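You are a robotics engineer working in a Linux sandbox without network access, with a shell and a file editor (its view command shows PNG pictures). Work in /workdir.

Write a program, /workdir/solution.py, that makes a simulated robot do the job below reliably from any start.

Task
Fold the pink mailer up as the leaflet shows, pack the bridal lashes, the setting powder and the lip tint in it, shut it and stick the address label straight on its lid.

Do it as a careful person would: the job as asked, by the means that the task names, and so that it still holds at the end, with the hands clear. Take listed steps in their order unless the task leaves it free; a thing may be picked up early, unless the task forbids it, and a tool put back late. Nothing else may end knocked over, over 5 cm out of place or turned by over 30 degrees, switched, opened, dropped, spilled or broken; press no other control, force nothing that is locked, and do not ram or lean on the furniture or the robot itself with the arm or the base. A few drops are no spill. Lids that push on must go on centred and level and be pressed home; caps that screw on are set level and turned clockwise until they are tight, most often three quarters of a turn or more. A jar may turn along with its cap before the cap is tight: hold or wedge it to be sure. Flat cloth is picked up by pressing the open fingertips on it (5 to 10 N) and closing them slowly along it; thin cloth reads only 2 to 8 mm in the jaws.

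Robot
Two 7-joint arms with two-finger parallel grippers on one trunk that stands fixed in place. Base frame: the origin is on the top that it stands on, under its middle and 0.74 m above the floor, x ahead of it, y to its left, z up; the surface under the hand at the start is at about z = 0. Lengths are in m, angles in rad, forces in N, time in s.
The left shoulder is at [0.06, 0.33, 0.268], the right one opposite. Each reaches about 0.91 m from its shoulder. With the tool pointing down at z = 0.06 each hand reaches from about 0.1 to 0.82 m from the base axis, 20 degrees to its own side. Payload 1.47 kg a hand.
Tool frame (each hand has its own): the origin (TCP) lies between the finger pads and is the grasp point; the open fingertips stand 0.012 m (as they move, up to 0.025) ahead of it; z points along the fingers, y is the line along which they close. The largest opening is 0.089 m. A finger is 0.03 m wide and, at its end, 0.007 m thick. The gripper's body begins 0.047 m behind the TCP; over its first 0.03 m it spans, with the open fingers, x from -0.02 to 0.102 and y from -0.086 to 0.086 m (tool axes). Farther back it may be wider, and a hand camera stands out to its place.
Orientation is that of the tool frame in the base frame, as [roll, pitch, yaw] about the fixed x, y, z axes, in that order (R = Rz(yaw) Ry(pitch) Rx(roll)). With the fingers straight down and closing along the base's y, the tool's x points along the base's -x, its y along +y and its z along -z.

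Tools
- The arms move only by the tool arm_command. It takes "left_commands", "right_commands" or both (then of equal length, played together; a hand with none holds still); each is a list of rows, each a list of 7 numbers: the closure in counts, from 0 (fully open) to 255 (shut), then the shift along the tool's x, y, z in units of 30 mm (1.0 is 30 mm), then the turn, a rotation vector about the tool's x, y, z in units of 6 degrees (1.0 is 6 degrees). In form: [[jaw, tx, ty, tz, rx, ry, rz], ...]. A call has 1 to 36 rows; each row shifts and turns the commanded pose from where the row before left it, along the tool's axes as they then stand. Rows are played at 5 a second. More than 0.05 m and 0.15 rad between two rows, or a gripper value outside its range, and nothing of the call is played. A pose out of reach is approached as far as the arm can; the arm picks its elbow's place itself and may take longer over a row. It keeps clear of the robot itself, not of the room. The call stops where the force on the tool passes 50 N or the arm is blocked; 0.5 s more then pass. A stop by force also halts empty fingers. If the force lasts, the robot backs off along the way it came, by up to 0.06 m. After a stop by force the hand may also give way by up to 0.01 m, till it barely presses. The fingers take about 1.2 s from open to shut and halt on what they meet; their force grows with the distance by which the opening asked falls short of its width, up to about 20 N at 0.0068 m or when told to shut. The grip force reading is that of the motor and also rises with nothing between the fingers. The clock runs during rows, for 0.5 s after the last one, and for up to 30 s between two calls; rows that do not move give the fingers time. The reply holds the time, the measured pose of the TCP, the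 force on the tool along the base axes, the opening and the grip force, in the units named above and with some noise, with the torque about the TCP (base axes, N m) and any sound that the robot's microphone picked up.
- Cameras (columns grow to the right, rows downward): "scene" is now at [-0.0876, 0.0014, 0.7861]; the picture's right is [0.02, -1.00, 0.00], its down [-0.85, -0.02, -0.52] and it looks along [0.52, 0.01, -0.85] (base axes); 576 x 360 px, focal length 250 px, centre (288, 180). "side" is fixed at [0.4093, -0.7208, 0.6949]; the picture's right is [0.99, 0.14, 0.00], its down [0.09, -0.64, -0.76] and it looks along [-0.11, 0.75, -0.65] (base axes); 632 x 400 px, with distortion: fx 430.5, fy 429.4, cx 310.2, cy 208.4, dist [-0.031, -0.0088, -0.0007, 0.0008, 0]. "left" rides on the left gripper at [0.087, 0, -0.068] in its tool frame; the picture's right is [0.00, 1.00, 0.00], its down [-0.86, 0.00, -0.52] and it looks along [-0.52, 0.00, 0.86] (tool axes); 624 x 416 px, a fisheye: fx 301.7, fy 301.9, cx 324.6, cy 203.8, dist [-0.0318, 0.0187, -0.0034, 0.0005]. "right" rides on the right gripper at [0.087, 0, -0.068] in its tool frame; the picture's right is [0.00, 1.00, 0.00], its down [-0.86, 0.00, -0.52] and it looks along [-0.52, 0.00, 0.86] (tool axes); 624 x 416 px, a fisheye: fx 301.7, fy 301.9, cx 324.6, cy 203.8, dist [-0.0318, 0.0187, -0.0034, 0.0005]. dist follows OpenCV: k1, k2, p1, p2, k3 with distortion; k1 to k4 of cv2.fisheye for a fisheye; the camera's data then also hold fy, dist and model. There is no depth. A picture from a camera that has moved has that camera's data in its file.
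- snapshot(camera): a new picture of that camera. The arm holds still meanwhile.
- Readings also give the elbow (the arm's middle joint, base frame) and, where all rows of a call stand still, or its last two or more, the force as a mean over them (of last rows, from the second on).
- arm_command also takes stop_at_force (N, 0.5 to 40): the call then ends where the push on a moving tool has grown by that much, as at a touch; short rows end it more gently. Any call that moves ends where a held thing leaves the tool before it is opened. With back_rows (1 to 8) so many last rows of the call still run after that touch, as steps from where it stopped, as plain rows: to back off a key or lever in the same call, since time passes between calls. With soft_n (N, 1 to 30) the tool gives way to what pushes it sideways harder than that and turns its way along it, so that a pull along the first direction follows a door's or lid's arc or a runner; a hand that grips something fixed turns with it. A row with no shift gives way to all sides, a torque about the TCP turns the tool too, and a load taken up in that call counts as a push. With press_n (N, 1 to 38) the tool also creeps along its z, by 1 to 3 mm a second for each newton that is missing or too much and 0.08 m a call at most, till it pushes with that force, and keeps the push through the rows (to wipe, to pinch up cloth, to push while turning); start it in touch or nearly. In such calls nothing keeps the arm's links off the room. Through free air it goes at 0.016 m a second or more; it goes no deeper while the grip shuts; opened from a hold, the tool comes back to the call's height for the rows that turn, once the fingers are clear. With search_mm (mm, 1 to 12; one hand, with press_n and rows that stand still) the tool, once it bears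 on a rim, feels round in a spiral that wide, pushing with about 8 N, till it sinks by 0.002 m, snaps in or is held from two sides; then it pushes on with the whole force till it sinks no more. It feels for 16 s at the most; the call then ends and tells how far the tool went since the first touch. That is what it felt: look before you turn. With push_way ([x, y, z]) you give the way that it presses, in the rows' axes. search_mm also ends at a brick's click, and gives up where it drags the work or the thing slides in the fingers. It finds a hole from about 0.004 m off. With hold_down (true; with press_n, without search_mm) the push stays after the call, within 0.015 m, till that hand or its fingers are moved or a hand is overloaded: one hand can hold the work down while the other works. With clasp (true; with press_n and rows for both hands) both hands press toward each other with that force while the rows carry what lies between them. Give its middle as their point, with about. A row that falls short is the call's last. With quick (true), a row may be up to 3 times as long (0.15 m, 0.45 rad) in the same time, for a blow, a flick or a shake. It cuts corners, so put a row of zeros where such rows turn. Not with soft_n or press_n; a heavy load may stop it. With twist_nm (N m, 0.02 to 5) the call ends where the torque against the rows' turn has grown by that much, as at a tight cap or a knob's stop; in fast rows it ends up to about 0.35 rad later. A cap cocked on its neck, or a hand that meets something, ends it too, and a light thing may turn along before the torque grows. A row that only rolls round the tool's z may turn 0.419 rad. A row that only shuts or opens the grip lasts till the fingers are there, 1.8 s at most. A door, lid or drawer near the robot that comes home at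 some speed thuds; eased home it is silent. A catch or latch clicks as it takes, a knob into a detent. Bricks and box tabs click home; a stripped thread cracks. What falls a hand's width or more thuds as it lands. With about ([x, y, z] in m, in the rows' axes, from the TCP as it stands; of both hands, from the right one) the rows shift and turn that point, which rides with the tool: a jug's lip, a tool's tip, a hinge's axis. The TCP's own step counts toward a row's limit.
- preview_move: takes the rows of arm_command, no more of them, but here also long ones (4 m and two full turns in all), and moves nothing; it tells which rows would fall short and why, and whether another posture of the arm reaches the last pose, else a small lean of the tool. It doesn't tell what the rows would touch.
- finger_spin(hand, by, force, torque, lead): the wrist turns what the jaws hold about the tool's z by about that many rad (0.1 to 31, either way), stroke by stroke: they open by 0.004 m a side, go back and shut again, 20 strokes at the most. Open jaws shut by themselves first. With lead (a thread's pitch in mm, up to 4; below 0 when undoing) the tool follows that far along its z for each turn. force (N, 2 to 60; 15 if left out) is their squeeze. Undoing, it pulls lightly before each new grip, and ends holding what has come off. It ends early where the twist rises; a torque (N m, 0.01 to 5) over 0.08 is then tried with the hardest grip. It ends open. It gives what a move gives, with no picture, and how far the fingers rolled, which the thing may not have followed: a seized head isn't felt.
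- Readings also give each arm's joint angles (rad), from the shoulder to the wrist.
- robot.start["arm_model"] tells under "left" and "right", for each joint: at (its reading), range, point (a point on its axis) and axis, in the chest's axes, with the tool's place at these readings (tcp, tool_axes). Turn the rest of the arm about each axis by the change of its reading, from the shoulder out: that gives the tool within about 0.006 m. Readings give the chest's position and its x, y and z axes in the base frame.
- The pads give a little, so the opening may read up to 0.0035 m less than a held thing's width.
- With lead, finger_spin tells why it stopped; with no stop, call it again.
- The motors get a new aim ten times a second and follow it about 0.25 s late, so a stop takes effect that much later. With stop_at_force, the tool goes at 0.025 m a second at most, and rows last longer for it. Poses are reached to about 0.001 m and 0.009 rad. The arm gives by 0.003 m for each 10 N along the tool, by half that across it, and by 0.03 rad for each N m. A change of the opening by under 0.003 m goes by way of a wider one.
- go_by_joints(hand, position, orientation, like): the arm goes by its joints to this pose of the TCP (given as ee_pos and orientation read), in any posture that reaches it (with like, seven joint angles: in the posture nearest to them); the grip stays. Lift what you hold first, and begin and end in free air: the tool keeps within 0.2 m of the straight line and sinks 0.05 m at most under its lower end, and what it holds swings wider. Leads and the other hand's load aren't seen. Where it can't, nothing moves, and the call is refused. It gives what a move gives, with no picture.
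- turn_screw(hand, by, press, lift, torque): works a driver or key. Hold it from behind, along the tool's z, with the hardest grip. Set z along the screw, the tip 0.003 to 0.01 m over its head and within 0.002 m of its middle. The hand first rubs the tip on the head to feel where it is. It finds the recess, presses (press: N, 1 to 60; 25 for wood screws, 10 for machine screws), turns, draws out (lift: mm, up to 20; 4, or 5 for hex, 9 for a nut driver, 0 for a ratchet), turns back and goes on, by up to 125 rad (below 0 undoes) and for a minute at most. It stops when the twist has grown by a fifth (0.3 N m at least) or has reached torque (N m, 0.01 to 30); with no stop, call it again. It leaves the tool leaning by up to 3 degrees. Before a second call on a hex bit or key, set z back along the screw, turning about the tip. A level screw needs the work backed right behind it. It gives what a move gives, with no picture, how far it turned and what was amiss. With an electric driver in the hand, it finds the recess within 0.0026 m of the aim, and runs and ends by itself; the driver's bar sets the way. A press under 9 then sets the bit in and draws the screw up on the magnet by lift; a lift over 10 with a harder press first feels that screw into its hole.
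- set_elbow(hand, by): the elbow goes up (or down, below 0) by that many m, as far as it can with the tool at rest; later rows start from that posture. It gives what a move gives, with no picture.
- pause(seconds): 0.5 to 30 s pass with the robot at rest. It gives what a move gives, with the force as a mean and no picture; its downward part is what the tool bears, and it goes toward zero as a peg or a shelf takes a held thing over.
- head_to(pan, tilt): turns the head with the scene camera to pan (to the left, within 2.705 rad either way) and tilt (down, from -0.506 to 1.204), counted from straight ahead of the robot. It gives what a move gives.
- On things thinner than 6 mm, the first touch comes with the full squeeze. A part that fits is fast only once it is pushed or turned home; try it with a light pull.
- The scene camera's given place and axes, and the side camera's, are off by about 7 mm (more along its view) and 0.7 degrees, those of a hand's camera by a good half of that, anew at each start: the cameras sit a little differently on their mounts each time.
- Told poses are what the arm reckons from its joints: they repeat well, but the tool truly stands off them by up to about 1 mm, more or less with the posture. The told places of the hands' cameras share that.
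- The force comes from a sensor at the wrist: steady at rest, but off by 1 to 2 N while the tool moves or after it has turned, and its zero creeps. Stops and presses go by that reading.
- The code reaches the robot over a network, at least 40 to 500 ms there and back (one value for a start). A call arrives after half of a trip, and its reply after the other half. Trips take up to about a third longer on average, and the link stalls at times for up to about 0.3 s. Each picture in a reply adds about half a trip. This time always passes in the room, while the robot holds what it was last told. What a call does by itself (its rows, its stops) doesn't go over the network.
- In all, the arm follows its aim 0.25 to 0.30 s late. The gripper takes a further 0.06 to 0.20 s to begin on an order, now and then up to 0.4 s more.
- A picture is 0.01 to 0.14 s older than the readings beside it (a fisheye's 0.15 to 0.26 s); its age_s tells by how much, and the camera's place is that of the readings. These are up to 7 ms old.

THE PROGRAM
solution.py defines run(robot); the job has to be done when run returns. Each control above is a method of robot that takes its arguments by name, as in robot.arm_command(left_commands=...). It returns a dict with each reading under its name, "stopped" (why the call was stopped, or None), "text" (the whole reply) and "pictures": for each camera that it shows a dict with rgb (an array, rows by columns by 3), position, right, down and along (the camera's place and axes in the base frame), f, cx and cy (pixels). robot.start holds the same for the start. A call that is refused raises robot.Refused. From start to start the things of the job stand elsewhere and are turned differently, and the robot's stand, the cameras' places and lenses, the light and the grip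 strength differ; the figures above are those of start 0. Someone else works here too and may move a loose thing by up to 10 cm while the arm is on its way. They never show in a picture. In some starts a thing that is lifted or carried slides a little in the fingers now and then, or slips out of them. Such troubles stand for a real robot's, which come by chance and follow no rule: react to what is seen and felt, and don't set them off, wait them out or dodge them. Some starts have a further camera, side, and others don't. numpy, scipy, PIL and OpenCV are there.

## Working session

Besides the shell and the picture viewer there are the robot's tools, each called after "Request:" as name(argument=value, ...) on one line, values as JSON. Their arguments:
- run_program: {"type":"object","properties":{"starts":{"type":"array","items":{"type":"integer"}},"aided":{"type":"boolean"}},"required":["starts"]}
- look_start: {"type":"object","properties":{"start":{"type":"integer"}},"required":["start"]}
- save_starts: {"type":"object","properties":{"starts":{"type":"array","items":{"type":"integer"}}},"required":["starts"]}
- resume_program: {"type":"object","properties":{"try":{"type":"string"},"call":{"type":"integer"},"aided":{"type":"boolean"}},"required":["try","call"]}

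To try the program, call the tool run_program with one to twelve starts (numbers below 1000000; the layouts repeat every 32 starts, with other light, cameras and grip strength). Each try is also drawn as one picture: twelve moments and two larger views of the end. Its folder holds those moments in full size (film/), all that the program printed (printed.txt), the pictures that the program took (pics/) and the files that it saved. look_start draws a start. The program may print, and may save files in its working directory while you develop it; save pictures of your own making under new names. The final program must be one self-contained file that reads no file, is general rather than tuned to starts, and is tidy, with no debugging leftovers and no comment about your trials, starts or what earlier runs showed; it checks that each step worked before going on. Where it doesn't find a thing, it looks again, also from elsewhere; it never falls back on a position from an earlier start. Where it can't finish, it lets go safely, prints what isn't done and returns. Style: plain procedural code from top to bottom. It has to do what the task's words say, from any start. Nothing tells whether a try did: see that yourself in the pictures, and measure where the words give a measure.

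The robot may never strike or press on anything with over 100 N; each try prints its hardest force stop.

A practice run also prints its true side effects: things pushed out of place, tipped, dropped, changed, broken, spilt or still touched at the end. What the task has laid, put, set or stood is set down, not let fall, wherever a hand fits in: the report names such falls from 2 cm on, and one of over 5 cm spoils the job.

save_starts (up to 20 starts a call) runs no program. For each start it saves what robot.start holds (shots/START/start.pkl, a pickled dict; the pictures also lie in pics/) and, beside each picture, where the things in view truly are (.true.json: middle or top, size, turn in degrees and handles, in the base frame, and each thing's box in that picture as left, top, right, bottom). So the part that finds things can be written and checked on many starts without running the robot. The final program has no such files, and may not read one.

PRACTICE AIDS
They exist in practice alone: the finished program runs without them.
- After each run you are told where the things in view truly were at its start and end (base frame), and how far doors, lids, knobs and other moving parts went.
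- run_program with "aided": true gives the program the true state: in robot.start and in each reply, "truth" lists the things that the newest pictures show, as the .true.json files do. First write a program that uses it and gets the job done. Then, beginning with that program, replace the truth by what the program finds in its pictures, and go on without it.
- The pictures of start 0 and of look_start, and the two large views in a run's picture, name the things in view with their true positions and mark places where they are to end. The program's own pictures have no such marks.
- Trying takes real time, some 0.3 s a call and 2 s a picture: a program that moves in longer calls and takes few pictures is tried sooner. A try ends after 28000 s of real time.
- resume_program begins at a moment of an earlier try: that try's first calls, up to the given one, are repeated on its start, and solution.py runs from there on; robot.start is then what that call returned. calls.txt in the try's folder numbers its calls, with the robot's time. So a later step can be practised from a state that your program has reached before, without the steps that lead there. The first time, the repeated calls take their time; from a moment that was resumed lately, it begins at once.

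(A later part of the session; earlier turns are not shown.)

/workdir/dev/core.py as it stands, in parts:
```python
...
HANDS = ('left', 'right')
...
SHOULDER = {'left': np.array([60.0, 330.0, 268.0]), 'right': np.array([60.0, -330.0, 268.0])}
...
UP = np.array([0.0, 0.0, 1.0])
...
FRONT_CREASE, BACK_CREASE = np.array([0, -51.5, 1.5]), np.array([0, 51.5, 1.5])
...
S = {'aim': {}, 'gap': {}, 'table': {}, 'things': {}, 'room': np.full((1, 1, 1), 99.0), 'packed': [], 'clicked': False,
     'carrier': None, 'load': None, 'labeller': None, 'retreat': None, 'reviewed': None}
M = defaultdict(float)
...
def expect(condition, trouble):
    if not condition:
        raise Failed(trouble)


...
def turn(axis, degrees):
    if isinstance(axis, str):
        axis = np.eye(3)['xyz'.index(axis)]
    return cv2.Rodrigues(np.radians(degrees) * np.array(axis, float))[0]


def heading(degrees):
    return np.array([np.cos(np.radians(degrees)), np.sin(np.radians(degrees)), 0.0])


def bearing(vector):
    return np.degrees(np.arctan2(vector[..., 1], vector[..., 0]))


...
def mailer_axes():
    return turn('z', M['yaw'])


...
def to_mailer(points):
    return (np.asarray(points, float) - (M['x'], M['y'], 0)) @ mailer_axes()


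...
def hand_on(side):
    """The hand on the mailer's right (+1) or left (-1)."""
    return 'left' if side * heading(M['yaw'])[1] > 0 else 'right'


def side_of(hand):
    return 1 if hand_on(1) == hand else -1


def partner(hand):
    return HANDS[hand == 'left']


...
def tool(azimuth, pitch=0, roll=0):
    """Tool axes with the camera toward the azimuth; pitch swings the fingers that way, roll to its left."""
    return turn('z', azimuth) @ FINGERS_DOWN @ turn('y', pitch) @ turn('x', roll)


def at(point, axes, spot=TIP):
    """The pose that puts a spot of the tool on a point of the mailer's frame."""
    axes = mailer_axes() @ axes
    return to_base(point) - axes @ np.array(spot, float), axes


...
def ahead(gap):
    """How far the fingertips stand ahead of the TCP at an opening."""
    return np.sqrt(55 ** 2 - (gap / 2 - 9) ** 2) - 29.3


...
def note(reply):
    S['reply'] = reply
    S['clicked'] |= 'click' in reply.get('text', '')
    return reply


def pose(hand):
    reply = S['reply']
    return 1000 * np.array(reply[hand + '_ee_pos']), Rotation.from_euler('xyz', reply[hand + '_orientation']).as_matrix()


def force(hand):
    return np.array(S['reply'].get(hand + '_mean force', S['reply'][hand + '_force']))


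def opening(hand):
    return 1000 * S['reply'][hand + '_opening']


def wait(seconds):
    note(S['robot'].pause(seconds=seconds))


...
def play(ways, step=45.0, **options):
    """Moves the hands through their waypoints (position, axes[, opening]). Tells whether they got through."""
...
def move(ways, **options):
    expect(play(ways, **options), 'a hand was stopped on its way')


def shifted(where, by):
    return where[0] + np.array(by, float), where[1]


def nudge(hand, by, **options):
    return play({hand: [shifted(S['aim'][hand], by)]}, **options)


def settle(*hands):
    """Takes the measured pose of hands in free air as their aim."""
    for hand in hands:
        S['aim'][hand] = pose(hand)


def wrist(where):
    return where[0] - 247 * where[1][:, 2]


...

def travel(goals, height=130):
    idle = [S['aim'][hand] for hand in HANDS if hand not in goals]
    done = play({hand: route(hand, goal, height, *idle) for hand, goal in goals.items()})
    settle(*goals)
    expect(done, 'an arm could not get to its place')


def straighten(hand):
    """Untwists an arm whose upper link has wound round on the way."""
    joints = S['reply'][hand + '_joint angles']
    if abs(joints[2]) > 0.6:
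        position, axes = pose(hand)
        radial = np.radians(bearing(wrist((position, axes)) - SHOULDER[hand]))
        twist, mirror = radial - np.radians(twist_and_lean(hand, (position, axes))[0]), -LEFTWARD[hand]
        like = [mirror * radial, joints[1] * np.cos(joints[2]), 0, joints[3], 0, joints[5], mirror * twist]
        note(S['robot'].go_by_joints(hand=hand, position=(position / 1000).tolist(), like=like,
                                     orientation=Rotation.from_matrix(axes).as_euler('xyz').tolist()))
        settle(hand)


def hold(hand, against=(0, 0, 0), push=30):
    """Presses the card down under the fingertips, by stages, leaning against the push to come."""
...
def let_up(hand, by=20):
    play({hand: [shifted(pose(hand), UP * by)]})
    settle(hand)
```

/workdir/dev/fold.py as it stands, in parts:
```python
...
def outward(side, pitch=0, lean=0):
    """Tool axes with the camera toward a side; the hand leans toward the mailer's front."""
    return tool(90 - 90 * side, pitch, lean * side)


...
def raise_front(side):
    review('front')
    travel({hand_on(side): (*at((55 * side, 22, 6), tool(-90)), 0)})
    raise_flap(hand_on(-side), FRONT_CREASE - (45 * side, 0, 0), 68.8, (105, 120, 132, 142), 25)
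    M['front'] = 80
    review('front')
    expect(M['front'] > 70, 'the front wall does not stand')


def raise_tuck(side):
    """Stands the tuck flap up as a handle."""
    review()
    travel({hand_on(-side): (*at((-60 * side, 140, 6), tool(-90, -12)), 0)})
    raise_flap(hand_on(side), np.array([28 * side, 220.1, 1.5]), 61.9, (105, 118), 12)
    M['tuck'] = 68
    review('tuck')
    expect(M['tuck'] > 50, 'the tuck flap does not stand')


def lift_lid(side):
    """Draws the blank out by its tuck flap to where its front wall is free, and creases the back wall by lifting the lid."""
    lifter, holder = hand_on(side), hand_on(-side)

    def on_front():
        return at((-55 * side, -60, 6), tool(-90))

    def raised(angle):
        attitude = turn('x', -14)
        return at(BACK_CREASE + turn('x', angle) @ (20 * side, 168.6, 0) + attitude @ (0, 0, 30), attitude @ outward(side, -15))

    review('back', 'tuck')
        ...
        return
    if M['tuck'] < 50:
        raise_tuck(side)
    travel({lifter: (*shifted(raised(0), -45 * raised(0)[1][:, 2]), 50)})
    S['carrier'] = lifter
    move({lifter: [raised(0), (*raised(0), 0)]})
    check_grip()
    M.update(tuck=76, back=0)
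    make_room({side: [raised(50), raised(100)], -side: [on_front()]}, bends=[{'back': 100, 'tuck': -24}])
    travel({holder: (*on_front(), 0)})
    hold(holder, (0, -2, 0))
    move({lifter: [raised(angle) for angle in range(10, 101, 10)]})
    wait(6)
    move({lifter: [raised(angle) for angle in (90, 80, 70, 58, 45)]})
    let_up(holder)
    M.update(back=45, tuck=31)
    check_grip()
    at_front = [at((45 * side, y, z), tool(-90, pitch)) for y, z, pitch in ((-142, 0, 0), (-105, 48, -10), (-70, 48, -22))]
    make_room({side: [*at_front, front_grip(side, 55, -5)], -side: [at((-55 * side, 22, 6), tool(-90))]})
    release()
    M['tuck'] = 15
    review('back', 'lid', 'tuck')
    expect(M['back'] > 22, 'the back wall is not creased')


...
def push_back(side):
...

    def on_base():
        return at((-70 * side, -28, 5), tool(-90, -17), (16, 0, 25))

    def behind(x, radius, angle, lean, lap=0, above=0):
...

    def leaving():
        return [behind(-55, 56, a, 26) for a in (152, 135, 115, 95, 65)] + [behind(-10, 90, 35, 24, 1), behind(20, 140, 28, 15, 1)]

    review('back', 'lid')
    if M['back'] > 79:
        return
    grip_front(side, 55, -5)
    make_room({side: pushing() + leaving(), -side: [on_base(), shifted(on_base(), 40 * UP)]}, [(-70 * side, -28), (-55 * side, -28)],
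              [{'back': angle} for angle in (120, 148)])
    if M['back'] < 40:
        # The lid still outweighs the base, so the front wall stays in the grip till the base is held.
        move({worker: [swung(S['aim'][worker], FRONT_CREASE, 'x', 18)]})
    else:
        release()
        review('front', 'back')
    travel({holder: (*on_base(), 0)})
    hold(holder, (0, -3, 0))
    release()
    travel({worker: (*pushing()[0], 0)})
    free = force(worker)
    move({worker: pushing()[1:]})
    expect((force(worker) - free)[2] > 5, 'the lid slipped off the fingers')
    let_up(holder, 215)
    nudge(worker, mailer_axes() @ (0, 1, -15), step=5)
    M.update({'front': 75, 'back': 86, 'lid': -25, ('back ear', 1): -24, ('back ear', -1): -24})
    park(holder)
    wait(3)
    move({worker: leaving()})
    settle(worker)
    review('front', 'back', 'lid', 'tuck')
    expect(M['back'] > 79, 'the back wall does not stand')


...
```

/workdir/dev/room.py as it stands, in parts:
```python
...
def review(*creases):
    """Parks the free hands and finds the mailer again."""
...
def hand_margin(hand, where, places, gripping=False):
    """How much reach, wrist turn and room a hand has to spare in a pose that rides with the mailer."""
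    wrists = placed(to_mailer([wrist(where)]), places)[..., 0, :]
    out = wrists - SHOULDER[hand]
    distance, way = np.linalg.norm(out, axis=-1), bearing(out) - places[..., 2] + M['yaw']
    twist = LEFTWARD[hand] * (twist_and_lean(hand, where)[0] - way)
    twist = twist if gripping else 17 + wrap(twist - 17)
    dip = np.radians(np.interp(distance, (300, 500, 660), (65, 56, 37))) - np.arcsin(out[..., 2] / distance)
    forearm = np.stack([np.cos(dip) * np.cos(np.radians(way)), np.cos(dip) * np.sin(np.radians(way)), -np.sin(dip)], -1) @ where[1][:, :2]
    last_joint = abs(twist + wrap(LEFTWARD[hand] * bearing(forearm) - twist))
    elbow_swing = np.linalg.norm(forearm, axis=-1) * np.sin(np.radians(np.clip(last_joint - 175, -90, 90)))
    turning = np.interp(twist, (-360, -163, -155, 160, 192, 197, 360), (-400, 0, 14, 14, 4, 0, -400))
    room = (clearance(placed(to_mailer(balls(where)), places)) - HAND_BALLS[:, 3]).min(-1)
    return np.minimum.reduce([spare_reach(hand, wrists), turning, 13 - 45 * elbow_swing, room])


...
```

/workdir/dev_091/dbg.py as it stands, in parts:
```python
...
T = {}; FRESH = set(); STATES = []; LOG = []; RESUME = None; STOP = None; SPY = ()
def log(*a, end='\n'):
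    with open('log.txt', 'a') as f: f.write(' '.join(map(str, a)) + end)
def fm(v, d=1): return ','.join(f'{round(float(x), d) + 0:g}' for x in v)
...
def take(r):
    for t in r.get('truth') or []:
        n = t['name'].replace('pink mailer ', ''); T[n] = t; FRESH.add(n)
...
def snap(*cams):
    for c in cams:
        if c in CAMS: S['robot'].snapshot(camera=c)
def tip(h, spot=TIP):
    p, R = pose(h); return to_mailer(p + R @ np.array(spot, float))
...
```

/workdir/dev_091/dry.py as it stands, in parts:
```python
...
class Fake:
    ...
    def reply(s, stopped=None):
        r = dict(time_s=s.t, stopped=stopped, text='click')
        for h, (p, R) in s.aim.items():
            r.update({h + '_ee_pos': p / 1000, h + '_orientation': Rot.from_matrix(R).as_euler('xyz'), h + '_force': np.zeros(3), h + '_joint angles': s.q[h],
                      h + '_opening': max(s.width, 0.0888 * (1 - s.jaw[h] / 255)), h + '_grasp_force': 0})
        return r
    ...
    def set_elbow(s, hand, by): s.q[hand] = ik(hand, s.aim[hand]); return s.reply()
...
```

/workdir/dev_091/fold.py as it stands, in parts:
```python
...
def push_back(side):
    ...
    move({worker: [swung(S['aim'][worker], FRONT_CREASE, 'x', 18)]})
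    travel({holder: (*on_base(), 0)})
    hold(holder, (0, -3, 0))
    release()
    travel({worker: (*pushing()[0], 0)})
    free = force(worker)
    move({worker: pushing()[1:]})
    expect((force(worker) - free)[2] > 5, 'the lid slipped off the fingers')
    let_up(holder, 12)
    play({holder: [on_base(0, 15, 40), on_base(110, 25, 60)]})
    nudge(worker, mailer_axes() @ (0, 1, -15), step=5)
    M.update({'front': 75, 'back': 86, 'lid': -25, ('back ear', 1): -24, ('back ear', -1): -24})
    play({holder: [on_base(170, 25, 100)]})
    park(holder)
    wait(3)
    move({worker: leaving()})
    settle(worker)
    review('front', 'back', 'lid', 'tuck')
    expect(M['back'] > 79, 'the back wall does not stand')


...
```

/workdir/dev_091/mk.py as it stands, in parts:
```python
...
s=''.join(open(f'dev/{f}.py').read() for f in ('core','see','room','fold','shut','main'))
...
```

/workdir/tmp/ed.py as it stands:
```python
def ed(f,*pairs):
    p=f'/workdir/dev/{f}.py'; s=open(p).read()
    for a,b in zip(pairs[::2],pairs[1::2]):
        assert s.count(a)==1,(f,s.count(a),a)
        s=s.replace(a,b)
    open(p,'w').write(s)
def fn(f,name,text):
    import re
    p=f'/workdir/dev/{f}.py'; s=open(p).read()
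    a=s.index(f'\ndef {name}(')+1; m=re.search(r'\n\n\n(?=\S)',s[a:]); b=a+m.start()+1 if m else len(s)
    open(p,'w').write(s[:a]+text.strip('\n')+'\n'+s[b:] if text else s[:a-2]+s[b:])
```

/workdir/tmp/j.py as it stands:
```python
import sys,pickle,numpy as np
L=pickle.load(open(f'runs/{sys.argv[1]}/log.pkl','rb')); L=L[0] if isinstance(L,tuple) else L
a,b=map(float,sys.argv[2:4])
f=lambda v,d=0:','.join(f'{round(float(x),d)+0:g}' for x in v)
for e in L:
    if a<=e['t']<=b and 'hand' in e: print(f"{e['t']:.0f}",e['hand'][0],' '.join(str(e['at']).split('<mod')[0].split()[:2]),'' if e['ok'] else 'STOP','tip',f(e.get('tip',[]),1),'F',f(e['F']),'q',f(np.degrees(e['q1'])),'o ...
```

```bash
cd /workdir && for r in 23 19 9 6 24; do echo == $r; python3 tmp/j.py 094_start$r 0 450 | grep  "raise_flap:7\(81\|85\|91\|94\)" | cut -c1-130 | sed 's/raise_flap://; s/raise_//' | grep -v " 785 \| 781 .*xxx"; done | head -64; grep -n "" solution.py | sed -n 779,795p | cut -c1-80
```

```text
== 23
50 r 781 tuck:814 STOP tip 29.9,303.7,-1.2 F 0,0,1 q 33,3,-24,155,3,23,-153 o43.7
65 r 791 tuck:814 STOP tip 26,295.9,5 F 6,-3,-1 q 32,0,-23,158,19,20,-175 o43.1
114 r 781 tuck:814 STOP tip 29,305,-1.3 F 0,0,2 q 103,-16,-102,154,-36,27,-123 o44.0
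130 r 791 tuck:814  tip 29.9,290.9,20.2 F 7,-5,0 q 81,-19,-79,157,-38,32,-123 o43.7
132 r 794 tuck:814  tip 27.7,217,37.8 F 3,0,2 q 76,-31,-70,159,-31,48,-125 o44.5
249 r 781 front:804 STOP tip 46.9,-144.2,-1.3 F -1,0,2 q 100,-14,-23,173,-15,21,-75 o43.7
267 r 791 front:804  tip 45.6,-118.7,22.7 F 0,0,0 q 95,-23,-25,173,-20,29,-74 o43.7
269 r 794 front:804  tip 45.6,-26.6,26.6 F 0,0,0 q 78,-17,-9,170,-50,37,-50 o43.7
321 r 781 front:804 STOP tip 45.7,-142.1,-1.2 F 0,0,1 q 98,-16,-23,174,-17,21,-77 o44.5
339 r 791 front:804  tip 45,-118.8,22.9 F 0,0,0 q 94,-25,-25,174,-21,30,-77 o44.5
341 r 794 front:804  tip 45,-25.7,27.2 F 0,0,0 q 76,-18,-8,171,-52,36,-53 o44.5
393 r 781 front:804 STOP tip 45.3,-142.7,-1.2 F 0,0,1 q 97,-17,-23,175,-19,22,-79 o43.7
412 r 791 front:804  tip 45.6,-119.7,22.3 F 0,0,0 q 98,-27,-32,175,-28,32,-76 o43.7
415 r 794 front:804  tip 45.1,-25.6,27.5 F 0,0,0 q 81,-20,-16,172,-57,36,-53 o43.7
== 19
57 l 781 tuck:814 STOP tip -28.2,304.3,-1.4 F 0,0,1 q 14,-2,-13,161,-1,21,-149 o44.5
76 l 791 tuck:814  tip -27.5,292.3,20.8 F 6,6,0 q 15,-9,-12,163,-5,26,-148 o43.9
78 l 794 tuck:814  tip -29.6,216.4,37.2 F 4,0,2 q 18,-18,-13,165,3,43,-152 o44.9
206 l 781 front:804 STOP tip -47.5,-143.5,-1.4 F 0,0,1 q 56,-16,27,174,20,21,-104 o43.9
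227 l 791 front:804 STOP tip -43.5,-133.9,3 F -2,1,2 q 66,-20,19,181,31,10,-110 o44.5
280 l 781 front:804 STOP tip -47,-142.4,-1.1 F 0,1,2 q 54,-16,28,174,21,22,-105 o44.5
298 l 791 front:804 STOP tip -44.2,-135.1,2.4 F 0,0,0 q 54,-18,27,176,25,20,-104 o44.5
352 l 781 front:804 STOP tip -46.2,-142.8,-1.2 F 0,0,0 q 98,-16,-30,174,-23,22,-78 o43.5
373 l 791 front:804  tip -45.1,-119.8,22.7 F 0,0,0 q 93,-24,-32,173,-25,30,-79 o43.5
375 l 794 front:804  tip -45.3,-25.9,27.7 F 0,0,0 q 76,-17,-14,170,-57,35,-53 o43.5
== 9
49 r 781 tuck:814 STOP tip 29.5,303.6,-1.1 F 0,0,1 q 35,11,-6,143,2,26,-161 o43.9
66 r 791 tuck:814  tip 27.1,277,19.1 F 0,0,0 q 2,4,28,148,-5,28,-157 o43.9
67 r 794 tuck:814  tip 29.1,215.5,38.1 F 0,0,0 q 2,-2,29,148,7,45,-166 o43.9
116 r 781 tuck:814 STOP tip 28.8,305.3,-1.2 F -1,0,1 q -2,12,28,144,-13,26,-148 o43.9
132 r 791 tuck:814  tip 29,290.4,21.8 F 9,-1,0 q -4,5,32,147,-5,28,-155 o43.7
134 r 794 tuck:814  tip 27.7,216.6,37.9 F 2,1,3 q -3,-3,34,149,9,45,-165 o43.9
== 6
50 l 781 tuck:814 STOP tip -28.2,304.3,-1.2 F 0,0,0 q 17,9,5,147,-1,24,-150 o44.1
64 l 791 tuck:814 STOP tip -25.5,295.6,5.8 F 7,1,-1 q 11,5,10,151,19,21,-175 o43.7
108 l 781 tuck:814 STOP tip -27.6,302.1,-1.1 F 0,0,1 q 1,8,20,148,-6,25,-145 o44.1
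124 l 791 tuck:814  tip -28.9,291.7,20.9 F 9,4,0 q 0,2,23,151,-3,27,-149 o43.3
126 l 794 tuck:814  tip -29.8,216.7,38.8 F 3,0,3 q 2,-5,24,151,12,45,-159 o44.1
242 l 781 front:804 STOP tip -45.2,-143.8,-1.3 F 0,0,0 q 42,-17,49,171,34,24,-115 o44.7
258 l 791 front:804 STOP tip -43.5,-134.3,3.3 F -4,-1,1 q 65,-19,29,179,43,11,-122 o44.3
302 l 781 front:804 STOP tip -47.3,-142.4,-1.1 F 0,0,0 q 52,-16,36,173,25,22,-111 o44.3
319 l 791 front:804  tip -45.5,-126.8,21.8 F -4,0,-3 q 54,-22,29,172,22,30,-109 o44.1
322 l 794 front:804  tip -43.1,-26.9,29.4 F -4,-1,4 q 60,-17,9,170,-49,30,-58 o44.7
== 24
41 r 781 front:804 STOP tip -45.6,-142.7,-0.8 F 0,0,1 q 27,14,22,140,-11,28,58 o44.0
58 r 791 front:804  tip -45.7,-125.7,23.6 F 6,0,-1 q 27,8,24,142,-7,30,54 o43.7
60 r 794 front:804  tip -44.4,-27.8,29.7 F 4,1,5 q 23,11,29,138,18,51,35 o44.0
779:    beside = behind(0, 0, -5, yaw=3)
780:    travel({worker: (*shifted(beside, 5 * UP), gap)})
781:    nudge(worker, -11 * UP, step=2, stop_at_force=5)
782:    level[2] = pose(worker)[0][2] - beside[0][2] + 0.4
783:    expect(abs(level[2]) < 3, 'the fingers did not meet the table beside the
784:    hold(partner(worker), (0, -3 * out, 0))
785:    move({worker: [behind(0, 0, -1, yaw=3)]})
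786:    roll, lifted = np.degrees(np.arcsin(rise / 2 / half)), np.degrees(rise /
787:    way = [behind(0, 0, yaw=3)] * 9
788:    for count, finger in ((1, 1), (2, -1)):
789:        way += [behind(count * lifted, count * rise, roll=finger * roll, yaw
790:    way += [behind(angle, 2 * rise) for angle in np.linspace(3 * lifted, 35,
791:    move({worker: way}, press_n=7, push_way=[float(out), 0, 0])
792:    way = [behind(a, 2 * rise, pitch=lean * (a - 35) / 62) for a in (45, 60,
793:    way += [behind(a, 0, 17, lean) for a in angles]
794:    move({worker: way})
795:    wait(7)
```

```bash
cd /workdir && awk '$2>255 && $2<268' runs/094_start23/calls.txt; cat > tmp/x1.py <<'E'
def raise_front(side):
    settle(*HANDS); S['gap'] = {h: opening(h) for h in HANDS}
    worker = hand_on(-side); S['gap'][partner(worker)] = 0
    M['x'], M['y'], M['yaw'] = M['x'], M['y'], M['yaw']
    out, side, gap, length = -1, side_of(worker), 44, 68.8
    half, level = gap / 2 + 2.3, np.array([0, 0, 0.7]); S['gap'][worker] = gap
    def tell(tag):
        snap(worker); t = T.get('front wall', {}); m = T.get('pink mailer')
        log(tag, fm(tip(worker)), 'F', fm(force(worker) @ mailer_axes()), 'H', fm(force(partner(worker)) @ mailer_axes(), 0), 'fw', t.get('now'), m and fm(to_mailer(1000 * np.array(m['centre']))[:2]))
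    def behind(angle, lap, inset=0, pitch=0, roll=0, yaw=0):
        axes = tool(-90, out * pitch) @ turn('z', out * side * yaw) @ turn('x', side * roll)
        edge = (0, out * (length - inset + half * np.sin(np.radians(abs(yaw)))), -1.5)
        spot = (16 * out, 0, ahead(gap) - lap + half * np.tan(np.radians(abs(roll))))
        return at(crease + turn('x', out * angle) @ edge + level, axes, spot)
    for X, rise, N, staged in ((45, 8, 7, 1), (45, 8, 7, 0), (45, 8, 7, 2), (45, 5.5, 7, 0), (45, 5.5, 9, 0), (45, 5.5, 9, 2)):
        crease = FRONT_CREASE + (X * side, 0, 0); log('--', X, rise, N, staged)
        roll, lifted = np.degrees(np.arcsin(rise / 2 / half)), np.degrees(rise / length)
        move({worker: [behind(0, 0, -1, yaw=3)]})
        parts = [[behind(0, 0, yaw=3)] * 9, [behind(0, 0, roll=roll * k, yaw=3) for k in (0.5, 1)], [behind(0, 0, roll=roll, yaw=yaw) for yaw in (0, -3, -3)],
                 [behind(lifted * (1 + k), rise, roll=roll * (1 - k), yaw=-3) for k in (0.5, 1)]]
        for n, way in enumerate(parts if staged else [sum(parts, [])]):
            move({worker: way}, **(dict(press_n=N, push_way=[float(out), 0, 0]) if staged < 2 or n == 0 else {}))
            S['aim'][worker] = way[-1][:2]
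            tell(n)
        play({worker: [shifted(S['aim'][worker], mailer_axes() @ (0, -14, 2))]}, step=3); settle(worker); tell('free')
        move({worker: [behind(0, 0, -6, yaw=3)]})
    raise KeyboardInterrupt
E
python3 dev/mk.py from="094_start23:raise the front" extra=tmp/x1.py
```

```text
122 255.3 s arm_command
123 256.5 s arm_command
124 257.8 s arm_command
125 259.0 s arm_command
126 260.2 s arm_command
127 261.0 s arm_command
128 266.9 s arm_command
resume 094_start23 call 109 ('raise the front wall', 226.6) ['108 225.4 s arm_command', '109 226.6 s pause', '110 226.7 s snapshot', '111 226.9 s snapshot', '112 227.1 s snapshot']
```

Request:
resume_program(try="094_start23", call=126, aided=true)

```text
start 23: the program ran to its end; ended at 312 s after 54 calls; force stops 0; side effects: gift is still touched; picture: runs/095_start23/film.png
truly, at the start (base frame, m): pink mailer middle [0.122, -0.159, 0.002], turned -108.0 degrees; bridal lashes middle [0.025, 0.19, 0.013], turned -90.0 degrees; pink mailer inside top [0.126, -0.16, 0.003], turned -108.0 degrees; setting powder middle [0.181, 0.19, 0.013], turned -90.0 degrees; lip tint middle [0.103, 0.19, 0.014], turned -90.0 degrees; address label middle [0.057, -0.494, 0.076], turned -82.0 degrees; leaflet middle [0.528, -0.112, 0.133], turned -81.0 degrees; pink mailer left lid wing middle [0.316, -0.109, 0.002], turned to 0.0 degrees (shut 90.0, open 0.0); pink mailer left back ear middle [0.237, -0.078, 0.002], turned to 0.0 degrees (shut 90.0, open 0.0); pink mailer tuck flap middle [0.361, -0.236, 0.002], turned to -0.0 degrees (shut 90.0, open 0.0); pink mailer lid middle [0.284, -0.211, 0.002], turned to -0.0 degrees (shut 90.0, open 0.0); label feeder middle [0.117, -0.486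, 0.038], turned -82.0 degrees; pink mailer left inner wall middle [0.184, 0.034, 0.002], turned to -0.0 degrees (shut 90.0, open 0.0); pink mailer left wall top middle [0.173, -0.001, 0.002], turned to -0.0 degrees (shut 90.0, open 0.0); pink mailer left outer wall middle [0.161, -0.037, 0.002], turned to -0.0 degrees (shut 90.0, open 0.0); pink mailer back wall middle [0.204, -0.185, 0.002], turned to -0.0 degrees (shut 90.0, open 0.0)
truly, at the end (base frame, m): pink mailer middle [0.255, -0.084, 0.002], turned -100.0 degrees; bridal lashes middle [0.025, 0.19, 0.013], turned -90.0 degrees; pink mailer inside top [0.259, -0.085, 0.003], turned -100.0 degrees; setting powder middle [0.181, 0.19, 0.013], turned -90.0 degrees; lip tint middle [0.103, 0.19, 0.014], turned -90.0 degrees; address label middle [0.057, -0.494, 0.076], turned -82.0 degrees; pink mailer left back ear middle [0.347, 0.014, 0.026], turned to 1.1 degrees (shut 90.0, open 0.0); pink mailer back wall middle [0.33, -0.097, 0.026], turned to 46.0 degrees (shut 90.0, open 0.0); pink mailer front wall middle [0.171, -0.07, 0.002], turned to 0.6 degrees (shut 90.0, open 0.0); pink mailer left outer wall middle [0.277, 0.042, 0.002], turned to 0.0 degrees (shut 90.0, open 0.0); pink mailer left wall top middle [0.283, 0.079, 0.002], turned to -0.0 degrees (shut 90.0, open 0.0); pink mailer right front ear middle [0.153, -0.181, 0.002], turned to 0.0 degrees (shut 90.0, open 0.0); pink mailer left front ear middle [0.191, 0.041, 0.002], turned to 0.1 degrees (shut 90.0, open 0.0); pink mailer left lid wing middle [0.404, -0.001, 0.087], turned to 0.6 degrees (shut 90.0, open 0.0); pink mailer lid middle [0.387, -0.107, 0.088], turned to 0.6 degrees (shut 90.0, open 0.0); pink mailer left inner wall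 middle [0.289, 0.116, 0.002], turned to -0.0 degrees (shut 90.0, open 0.0)
truly, parts that move: pink mailer left lid wing turns from 90 (shut) to 0 (open) degrees: 0 at the start, 0 to 0.7 on the way, 0.6 at the end; pink mailer left back ear turns from 90 (shut) to 0 (open) degrees: 0 at the start, 0 to 1.2 on the way, 1.1 at the end; pink mailer tuck flap turns from 90 (shut) to 0 (open) degrees: -0 at the start, -26.1 to 112.4 on the way, 6.2 at the end; pink mailer lid turns from 90 (shut) to 0 (open) degrees: -0 at the start, -0 to 8.2 on the way, 0.6 at the end; pink mailer left inner wall turns from 90 (shut) to 0 (open) degrees: -0 at the start, -0 to -0 on the way, -0 at the end; pink mailer left wall top turns from 90 (shut) to 0 (open) degrees: -0 at the start, -0 to -0 on the way, -0 at the end; pink mailer left outer wall turns from 90 (shut) to 0 (open) degrees: -0 at the start, -0 to 0.8 on the way, 0 at the end; pink mailer back wall turns from 90 (shut) to 0 (open) degrees: -0 at the start, -0.2 to 95.8 on the way, 46 at the end
```

```bash
cd /workdir; cut -c1-170 runs/095_start23/log.txt | head -70
```

```text
# find the things t260.2
# raise the front wall t260.2
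-- 45 8 7 1
0 46.8,-135.4,-0.3 F 1.7,-6.1,0.6 H -2,1,27 fw 0.0 1.3,0.3
1 46.4,-134.7,3.1 F 2.6,-2.5,1 H -2,3,26 fw 4.7 1.3,0.3
2 44.3,-135.2,3.6 F 2.1,-10.7,0.1 H -2,3,26 fw 0.6 1.1,1.2
3 44.7,-133.5,6.9 F 1.6,-5.1,-1.4 H -2,4,26 fw 7.0 1.7,2.5
free 43.9,-145.6,9.1 F 0.2,0.1,-0.1 H -2,4,25 fw 0.3 1.7,2.5
-- 45 8 7 0
0 44.8,-131.3,7.9 F 1,-6,-1.2 H -1,5,25 fw 7.6 1.5,3.4
free 43.6,-144,10.7 F 0.1,0.2,-0.2 H -1,5,25 fw 0.1 1.5,3.4
-- 45 8 7 2
0 45.7,-129.2,-0.3 F 0.6,-3.5,0.5 H -1,5,25 fw 0.0 2.4,3.7
1 45.6,-129,3 F 1.3,-2.7,0.1 H -1,5,25 fw 0.4 2.1,4.7
2 44.2,-131,3.5 F 2.1,-9.5,0.6 H -1,5,25 fw 0.5 2.1,4.7
3 45,-128.6,7 F 1.1,-7.4,-1 H -1,6,25 fw 7.0 1.8,5.6
free 43.5,-140.6,9.6 F 0.5,0.1,-0.2 H -1,6,24 fw 0.2 1.8,5.6
-- 45 5.5 7 0
0 44.5,-127.5,4.2 F 1.3,-4.9,-0.3 H -1,6,24 fw 3.9 2.5,6.9
free 42.9,-139.5,7.4 F 0.1,0,-0.3 H -1,6,25 fw 0.9 2.5,6.9
-- 45 5.5 9 0
0 43.4,-117.9,4.8 F 0.2,0.2,-0.1 H -1,6,24 fw 1.0 2,8.8
free 43.9,-132.1,7.2 F -0.4,0.2,-0.1 H -1,6,24 fw 1.0 2,8.8
-- 45 5.5 9 2
0 45,-121.3,-0.8 F 0.2,-1.5,0.1 H -1,6,24 fw 0.9 2,8.8
1 46.2,-119.9,1.8 F 2.7,-3.9,-1.4 H -1,6,25 fw 4.7 2,8.8
2 42.6,-119.1,2.8 F 0,0.3,-0.2 H 0,6,24 fw 0.6 2,8.8
3 43,-118.8,5.4 F 0,0,0 H -1,6,25 fw 0.6 2,8.8
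free 43.4,-133,7.5 F -0.2,0.2,-0.2 H -1,6,24 fw 0.6 2,8.8
```

```bash
cd /workdir && python3 tmp/j.py 094_start9 150 180 | cut -c1-130; sed -n '/raise the back/,$p' runs/094_start6/log.txt | cut -c1-190 | head -24;  python3 tmp/j.py 094_start6 345 520 | grep -v "hold:\|park" | cut -c1-120; grep -A12 "lock one" runs/094_start24/log.txt | cut -c1-150;  python3 tmp/j.py 094_start24 0 520 | grep "press_tab"| cut -c1-120
```

```text
151 l travel:272 park:564  tip -224.2,199.3,234.8 F -1,0,1 q 43,-32,5,141,3,71,102 o88.8
159 r travel:272 park:564  tip 271.9,129.9,234.4 F -1,0,-1 q -65,-63,29,151,26,89,5 o88.3
164 r travel:272 lift_lid:836  tip 31.6,237.5,72.4 F -1,0,0 q -69,-54,81,142,65,88,57 o49.7
166 r lift_lid:838  tip 20.3,227.7,31 F -2,-1,2 q -69,-55,88,144,71,84,56 o2.8
172 r slide:705 make_room:719  tip 38.1,296.3,31.4 F -1,0,0 q -85,-56,94,133,71,85,58 o2.8
177 l travel:272 lift_lid:842 STOP tip -172.3,52.4,147.3 F 0,0,1 q 65,-21,-3,147,-1,54,30 o0.0
178 l withdraw:1310 STOP tip -172.4,52.5,147.4 F 0,0,1 q 65,-21,-3,147,-1,54,30 o0.0
179 l withdraw:1316 STOP tip -172.4,52.2,149.4 F 0,0,1 q 65,-21,-3,147,-1,54,30 o23.9
# raise the back wall t351.7
  room push_back:911 254,62,-83 -15 -> 224,52,-73 10,7
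  loc t367 (225,55,-73) fw=89/90 bw=45/47 d=1.9,-1.4,0.2 tilt=1 b0.6 0s
  loc t372 (225,53,-73) tf=6/-9 d=-0.4,-0.7,0.3 b0.4 1s
   ! t403 stopped in row 3 (left hand): the force on the tool passed its limit at 50 N (the readings are from after the stop) let_up:305 push_back:926
  loc t429 (200,51,-75) l=-28/-34 lbe=-5/-24 rbe=-5/-24 d=-0.9,-0.9,0.4 b0.7 2s
# lock one side t428.8
  room fold_ears:956 200,51,-75 -190 -> 350,-89,-70 -4,38
  loc t446 (349,-83,-70) fw=90/90 bw=78/84 l=-28/-34 lbe=-5/-24 rbe=-5/-24 d=3.7,-0.8,-0.1 b1.4 0s
  room right_back_wall:970 349,-83,-70 -57 -> 209,-13,-55 12,32
  loc t479 (217,-18,-54) fw=89/90 bw=70/84 l=-28/-34 lfe=94/90 rbe=-5/-24 d=-1.9,-5.1,-1.5 b1.1 0s
  room roll_side:997 217,-18,-54 -132 -> 297,82,-99 12,26
  loc t504 (299,86,-99) fw=89/90 bw=76/84 l=-26/-34 lfe=94/90 rbe=-5/-24 d=0.9,-5.5,-0.7 tilt=1 b1.7 0s
  loc t534 (299,94,-102) fw=90/90 bw=74/81 low=46/90 lwt=33/90 liw=70/90 rbe=-5/-24 d=8.9,-4.7,0.9 b0.7 2s
  FAIL the side wall did not click home make_side:1032 <module>:74
  at fail t534 L(-237,-50,235)F(0,3,0)o88.4 R(10,-56,40)F(0,-2,2)o2.7 fw=90/90 bw=74/81 low=46/90 lwt=33/90 liw=70/90 rbe=-5/-24 d=8.9,-4.7,0.9
  loc t541 (299,87,-102) low=46/90 lwt=33/90 liw=70/90 rbe=-5/-24 d=2.9,-5.1,0.5 b0.6 1s
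  room right_back_wall:970 299,87,-102 -57 -> 229,37,-77 11,18
  loc t555 (228,46,-77) fw=90/90 bw=74/81 low=46/90 lwt=33/90 liw=70/90 rbe=-5/-24 d=11.4,-2,0.0 b1.2 0s
  room roll_side:997 228,46,-77 -116 -> 288,96,-97 12,15
  loc t580 (289,93,-97) fw=90/90 bw=79/81 l=-25/-35 low=46/90 lwt=32/90 liw=70/90 d=9.2,-2.5,0.2 b1.0 0s
   ! t592 stopped in row 8 (left hand): the force on the tool passed its limit at 59 N (the readings are from after the stop) roll_side:1007 make_side:1029
  FAIL a hand was stopped on its way roll_side:1007 make_side:1029
  at fail t592 L(-71,0,67)F(0,-2,7)o40.7 R(7,-53,39)F(0,-2,3)o2.7 fw=90/90 bw=77/81 l=-26/-35 lfe=110/90 lbe=124/90 low=58/90 lwt=30/90 d=10,-0.4,0.2
355 l travel:272 grip_front:759  tip -60.1,-52.7,89.5 F 3,-1,0 q 10,-57,51,168,51,63,115 o65.9
358 l grip_front:761 push_back:910  tip -54.7,-51.3,39.8 F 3,-1,0 q 21,-34,47,172,46,37,122 o2.7
366 l slide:705 make_room:719  tip -38.8,-91.2,39.7 F 3,-1,0 q 35,-33,44,173,42,34,146 o2.7
369 l let_go:737 release:744  tip -55.6,-53,84.9 F 3,-1,0 q 36,-47,38,171,37,49,147 o39.9
383 r travel:272 push_back:919  tip 69.5,-13.7,9.2 F 0,0,0 q 85,0,-24,158,-52,15,-86 o0.0
396 l travel:272 push_back:922  tip -99.6,202.9,84 F 4,-1,0 q 78,-21,-65,149,-10,43,-51 o0.0
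402 l push_back:924  tip 61,20.2,30.9 F 9,1,18 q 62,12,-17,135,36,52,35 o0.0
403 r let_up:305 push_back:926 STOP tip 74.9,-16.3,44.6 F -2,-1,0 q 85,-10,-23,160,-43,23,-95 o0.0
404 l push_back:927  tip 64.9,27.4,25.5 F 8,2,18 q 61,14,-17,133,38,52,33 o0.0
422 l push_back:931  tip -20.7,189.9,59.1 F 4,-1,-1 q 40,8,-16,133,17,51,-61 o0.0
433 r travel:272 grip_front:759  tip 17.7,-52.8,86.2 F -2,1,2 q 43,-21,32,161,49,28,108 o65.5
436 r grip_front:761 make_side:1023  tip -0.1,-51.4,40 F -2,1,2 q 45,-5,34,158,57,13,101 o2.7
443 r slide:705 make_room:719  tip 177.1,58.8,39.5 F -2,3,2 q 25,-9,10,160,44,31,66 o3.2
449 l travel:272 fold_ears:957  tip -167,94.5,16.8 F 4,0,0 q 25,4,1,155,109,28,32 o0.0
452 l fold_ears:959 make_side:1025  tip -69.7,39.4,13 F 2,0,0 q 99,32,-37,121,162,-18,19 o0.0
459 l fold_ears:961 make_side:1025  tip -166.4,21.2,19.4 F 4,-1,0 q 59,-3,-16,160,121,17,35 o0.0
462 l fold_ears:959 make_side:1025  tip -70.8,-35.9,13.3 F 4,2,0 q 65,10,-9,145,48,20,120 o0.0
468 l fold_ears:961 make_side:1025  tip -169.1,-24.1,15.9 F 3,-1,0 q 61,-3,-1,160,113,4,58 o0.0
477 r slide:705 make_room:719  tip -95.6,-156.4,39.5 F -2,0,3 q 40,-18,23,167,55,30,71 o2.7
487 l travel:272 right_back_wall:972  tip -45,241.7,123.2 F 1,0,0 q 80,-19,-53,142,-13,52,-108 o0.0
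489 l right_back_wall:973 make_side:1027  tip -45.1,86,194.6 F 2,-1,0 q 82,-31,-30,144,-11,64,-83 o0.0
491 l right_back_wall:974 make_side:1027  tip -44.7,216,174.2 F 1,0,0 q 78,-26,-46,139,-15,62,-102 o0.0
503 r slide:705 make_room:719  tip -77.2,86.7,40.4 F -2,0,2 q 47,8,20,148,18,5,150 o2.7
508 l travel:272 roll_side:1000  tip -254.3,-5.2,116 F 1,0,0 q -18,-25,1,156,22,59,141 o0.0
510 r roll_side:1001 make_side:1029  tip 11.1,-63.3,83.5 F -2,1,1 q 177,5,-109,161,-7,-12,175 o2.7
512 l roll_side:1003 make_side:1029  tip -233.5,-5.2,45.4 F 1,0,0 q -14,-15,4,162,29,43,137 o0.0
514 l roll_side:1005 make_side:1029  tip -97.9,-5.5,104.7 F 0,1,0 q -1,-32,19,163,39,52,160 o0.0
514 r roll_side:1005 make_side:1029  tip -0.6,-56.8,40.9 F -2,1,2 q 78,8,-8,147,37,7,135 o2.7
518 l roll_side:1007 make_side:1029  tip -89.2,-3.9,23.7 F -1,-3,-1 q -35,-34,78,160,49,41,169 o18.5
# lock one side t192.4
  room fold_ears:956 377,98,107 -27 -> 357,168,82 14,20
  loc t210 (358,168,82) fw=90/90 bw=79/87 l=-28/-30 d=0,0.9,0.5 b0.7 0s
  room right_back_wall:970 358,168,82 -70 -> 358,108,87 12,12
  loc t242 (357,108,86) fw=90/90 bw=74/87 l=-28/-30 lbe=95/90 rbe=-20/-24 d=-0.4,0.2,0.7 b1.0 0s
  room roll_side:997 357,108,86 12 -> 357,108,86 12,0
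   ! t267 stopped in row 6 (right hand): the held thing left the tool roll_side:1010 make_side:1029
   ! t276 heard: click press_tab:1018 make_side:1030
  loc t286 (358,108,86) fw=90/90 bw=82/84 l=-26/-29 lwt=80/90 liw=99/90 d=-0.4,0.5,0.9 b0.6 1s
# lock the other side t285.7
  loc t293 (357,108,86) lwt=80/90 liw=99/90 rbe=-20/-24 d=0.1,-0.2,0.7 b0.3 0s
  room fold_ears:956 357,108,86 -43 -> 327,28,66 14,19
  loc t308 (327,28,66) fw=90/90 bw=82/84 l=-26/-29 lwt=80/90 liw=99/90 d=-0.6,0.3,0.0 b0.1 0s
274 r press_tab:1017 make_side:1030  tip -88.1,-5.6,76.6 F 0,0,0 q 114,21,-66,128,27,47,34 o0.0
276 r press_tab:1018 make_side:1030  tip -86.4,-5.9,72.1 F -3,-2,13 q 113,22,-65,128,28,46,33 o0.0
277 r let_up:305 press_tab:1019  tip -89.3,-3.9,89.6 F 0,0,0 q 117,19,-69,128,24,48,36 o0.0
357 l press_tab:1017 make_side:1030  tip 88.1,-5,76.9 F 0,0,2 q 8,-6,29,145,4,40,9 o0.0
360 l press_tab:1018 make_side:1030  tip 87.9,-6,71.9 F -2,1,10 q 8,-5,29,146,3,38,10 o0.0
360 l let_up:305 press_tab:1019  tip 87.9,-3.5,90.1 F 0,0,2 q 8,-8,28,145,5,42,8 o0.0
```

```bash
cd /workdir
cat > tmp/e.py <<'E'
exec(open('tmp/ed.py').read())
fn('fold','raise_flap','''
def raise_flap(worker, crease, length, rest, angles, lean):
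    """Folds a flap over till it sets. Under a flat one the two fingers work their way one after the other."""
    out, side, gap, rise = np.sign(crease[1]), side_of(worker), 44, 8
    half, level = gap / 2 + 2.3, np.zeros(3)

    def behind(angle, lap, inset=0, pitch=0, roll=0, yaw=0):
        axes = tool(-90, out * pitch) @ turn('z', out * side * yaw) @ turn('x', side * roll)
        edge = (0, out * (length - inset + half * np.sin(np.radians(abs(yaw)))), -1.5)
        spot = (16 * out, 0, ahead(gap) - lap + half * np.tan(np.radians(roll)))
        return at(crease + turn('x', out * angle) @ edge + level, axes, spot)

    if rest > 15:
        travel({worker: (*behind(rest, 16, -5), gap)})
        hold(partner(worker), (0, -3 * out, 0))
    else:
        beside = behind(0, 0, -5, yaw=3)
        travel({worker: (*shifted(beside, 5 * UP), gap)})
        nudge(worker, -11 * UP, step=2, stop_at_force=5)
        level[2] = pose(worker)[0][2] - beside[0][2] + 0.4
        expect(abs(level[2]) < 3, 'the fingers did not meet the table beside the flap')
        hold(partner(worker), (0, -3 * out, 0))
        move({worker: [behind(0, 0, -1, yaw=3)]})
        roll, lifted = np.degrees(np.arcsin(rise / 2 / half)), np.degrees(rise / length)
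        way = [behind(0, 0, yaw=3)] * 6 + [behind(0, 0, roll=roll * k / 4, yaw=3) for k in range(1, 5)]
        way += [behind(0, 0, roll=roll, yaw=yaw) for yaw in (0, -3, -3)]
        way += [behind(lifted * (1 + k), rise, roll=roll * (1 - k), yaw=-3) for k in (0.5, 1)]
        way += [behind(angle, rise) for angle in np.linspace(2 * lifted, 35, 7)[1:]]
        move({worker: way}, press_n=7, push_way=[float(out), 0, 0])
        rest = 35
    way = [behind(a, max(10, 8 + (a - 35) / 6), 3 * (a < 45), lean * max(a - 35, 0) / 62) for a in (25, 35, 45, 60, 75, 90) if a > rest]
    way += [behind(a, 0, 17, lean) for a in angles]
    move({worker: way})
    wait(7)
    move({worker: way[-2::-1]})
    let_up(partner(worker))
    settle(worker)
''')
ed('fold',"68.8, (105, 120, 132, 142), 25)","68.8, M['front'], (105, 120, 132, 142), 25)",
"61.9, (105, 118), 12)","61.9, M['tuck'], (105, 118), 12)",
'''    """Stands the tuck flap up as a handle."""
    review()
''','''    """Stands the tuck flap up as a handle."""
''',
'''    """Draws the blank out by its tuck flap to where its front wall is free, and creases the back wall by lifting the lid."""''',
'''    """Draws the blank out by its tuck flap. Lifting the lid creases the back wall, and lifting the base as well starts the front wall."""''',
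'''    def on_front():
        return at((-55 * side, -60, 6), tool(-90))

    def raised(angle):
        attitude = turn('x', -14)
        return at(BACK_CREASE + turn('x', angle) @ (20 * side, 168.6, 0) + attitude @ (0, 0, 30), attitude @ outward(side, -15))
''','''    def on_front(y):
        return at((-55 * side, y, 6), tool(-90))

    def raised(back, base=0):
        attitude = turn('x', -14)
        root = FRONT_CREASE + turn('x', base) @ ((20 * side, 103, 0) + turn('x', back) @ (0, 168.6, 0))
        return at(root + attitude @ (0, 0, 30), attitude @ outward(side, -15))
''',"-side: [on_front()]}","-side: [on_front(-71)]}","travel({holder: (*on_front(), 0)})","travel({holder: (*on_front(-58), 0)})",
'''    let_up(holder)
    M.update(back=45, tuck=31)
''','''    let_up(holder, 14)
    move({holder: [shifted(on_front(-71), -2 * UP)]})
    hold(holder, (0, -2, 0))
    move({lifter: [raised(np.interp(base, (0, 60), (45, 32)), base) for base in range(10, 61, 10)]})
    wait(4)
    move({lifter: [raised(38, 45), raised(45, 25)]})
    let_up(holder, 60)
    move({lifter: [raised(45, 12), raised(45)]})
    M.update(front=25, back=45, tuck=31)
''',"((-142, 0, 0), (-105","((-136, 10, 0), (-105",
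"    review('back', 'lid', 'tuck')\n    expect(M['back'] > 22","    review('back', 'lid', 'tuck', 'front')\n    expect(M['back'] > 22",
'''    def on_base():
        return at((-70 * side, -28, 5), tool(-90, -17), (16, 0, 25))
''','''    def on_base(forward=0, above=0):
        return at((-70 * side, -28 - forward, 5 + above), tool(-90, -17), (16, 0, 25))
''',"shifted(on_base(), 40 * UP)]}","on_base(15, 40), on_base(50, 200)]}",
'''    let_up(holder, 215)
    nudge(worker, mailer_axes() @ (0, 1, -15), step=5)
''','''    let_up(holder, 12)
    play({holder: [on_base(15, 40), on_base(45, 140), on_base(50, 200)]})
    nudge(worker, mailer_axes() @ (0, 1, -12), step=5)
    for _ in range(5):
        if (force(worker) - free)[2] < 27:
            nudge(worker, -3 * UP, step=1.5)
''',"    wait(3)\n    move({worker: leaving()})","    wait(5)\n    move({worker: leaving()})")
ed('core','''    settle(*goals)
    expect(done, 'an arm could not get to its place')
''','''    settle(*goals)
    expect(done, 'an arm could not get to its place')
    for hand in goals:
        if elbow_swing(hand) > 130:
            note(S['robot'].set_elbow(hand=hand, by=0.15))
''','''def travel(''','''def elbow_swing(hand):
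    """How far the elbow stands off the upright plane through shoulder and wrist."""
    return abs((1000 * np.array(S['reply'][hand + '_elbow']) - SHOULDER[hand]) @ heading(bearing(wrist(pose(hand)) - SHOULDER[hand]) + 90))


def travel(''',"if abs(joints[2]) > 0.6:","if abs(joints[2]) > 0.6 or elbow_swing(hand) > 80:")
ed('room','''    elbow_swing = np.linalg''','''    dodge = np.linalg''',"13 - 45 * elbow_swing","13 - 45 * dodge")
ed('dry',"13 - 45 * elbow_swing","13 - 45 * dodge","h + '_joint angles': s.q[h],","h + '_joint angles': s.q[h], h + '_elbow': fk(h, s.q[h])[2][3] / 1000,")
ed('dbg',"            take(r)\n","            take(r)\n            if n == 'set_elbow': log('  elbow', f\"t{r['time_s']:.0f}\", k['hand'], fm(np.degrees(S['reply'][k['hand'] + '_joint angles']), 0), '->', fm(np.degrees(r[k['hand'] + '_joint angles']), 0))\n")
E
python3 tmp/e.py; python3 dev/mk.py
```

```text
(no output)
```

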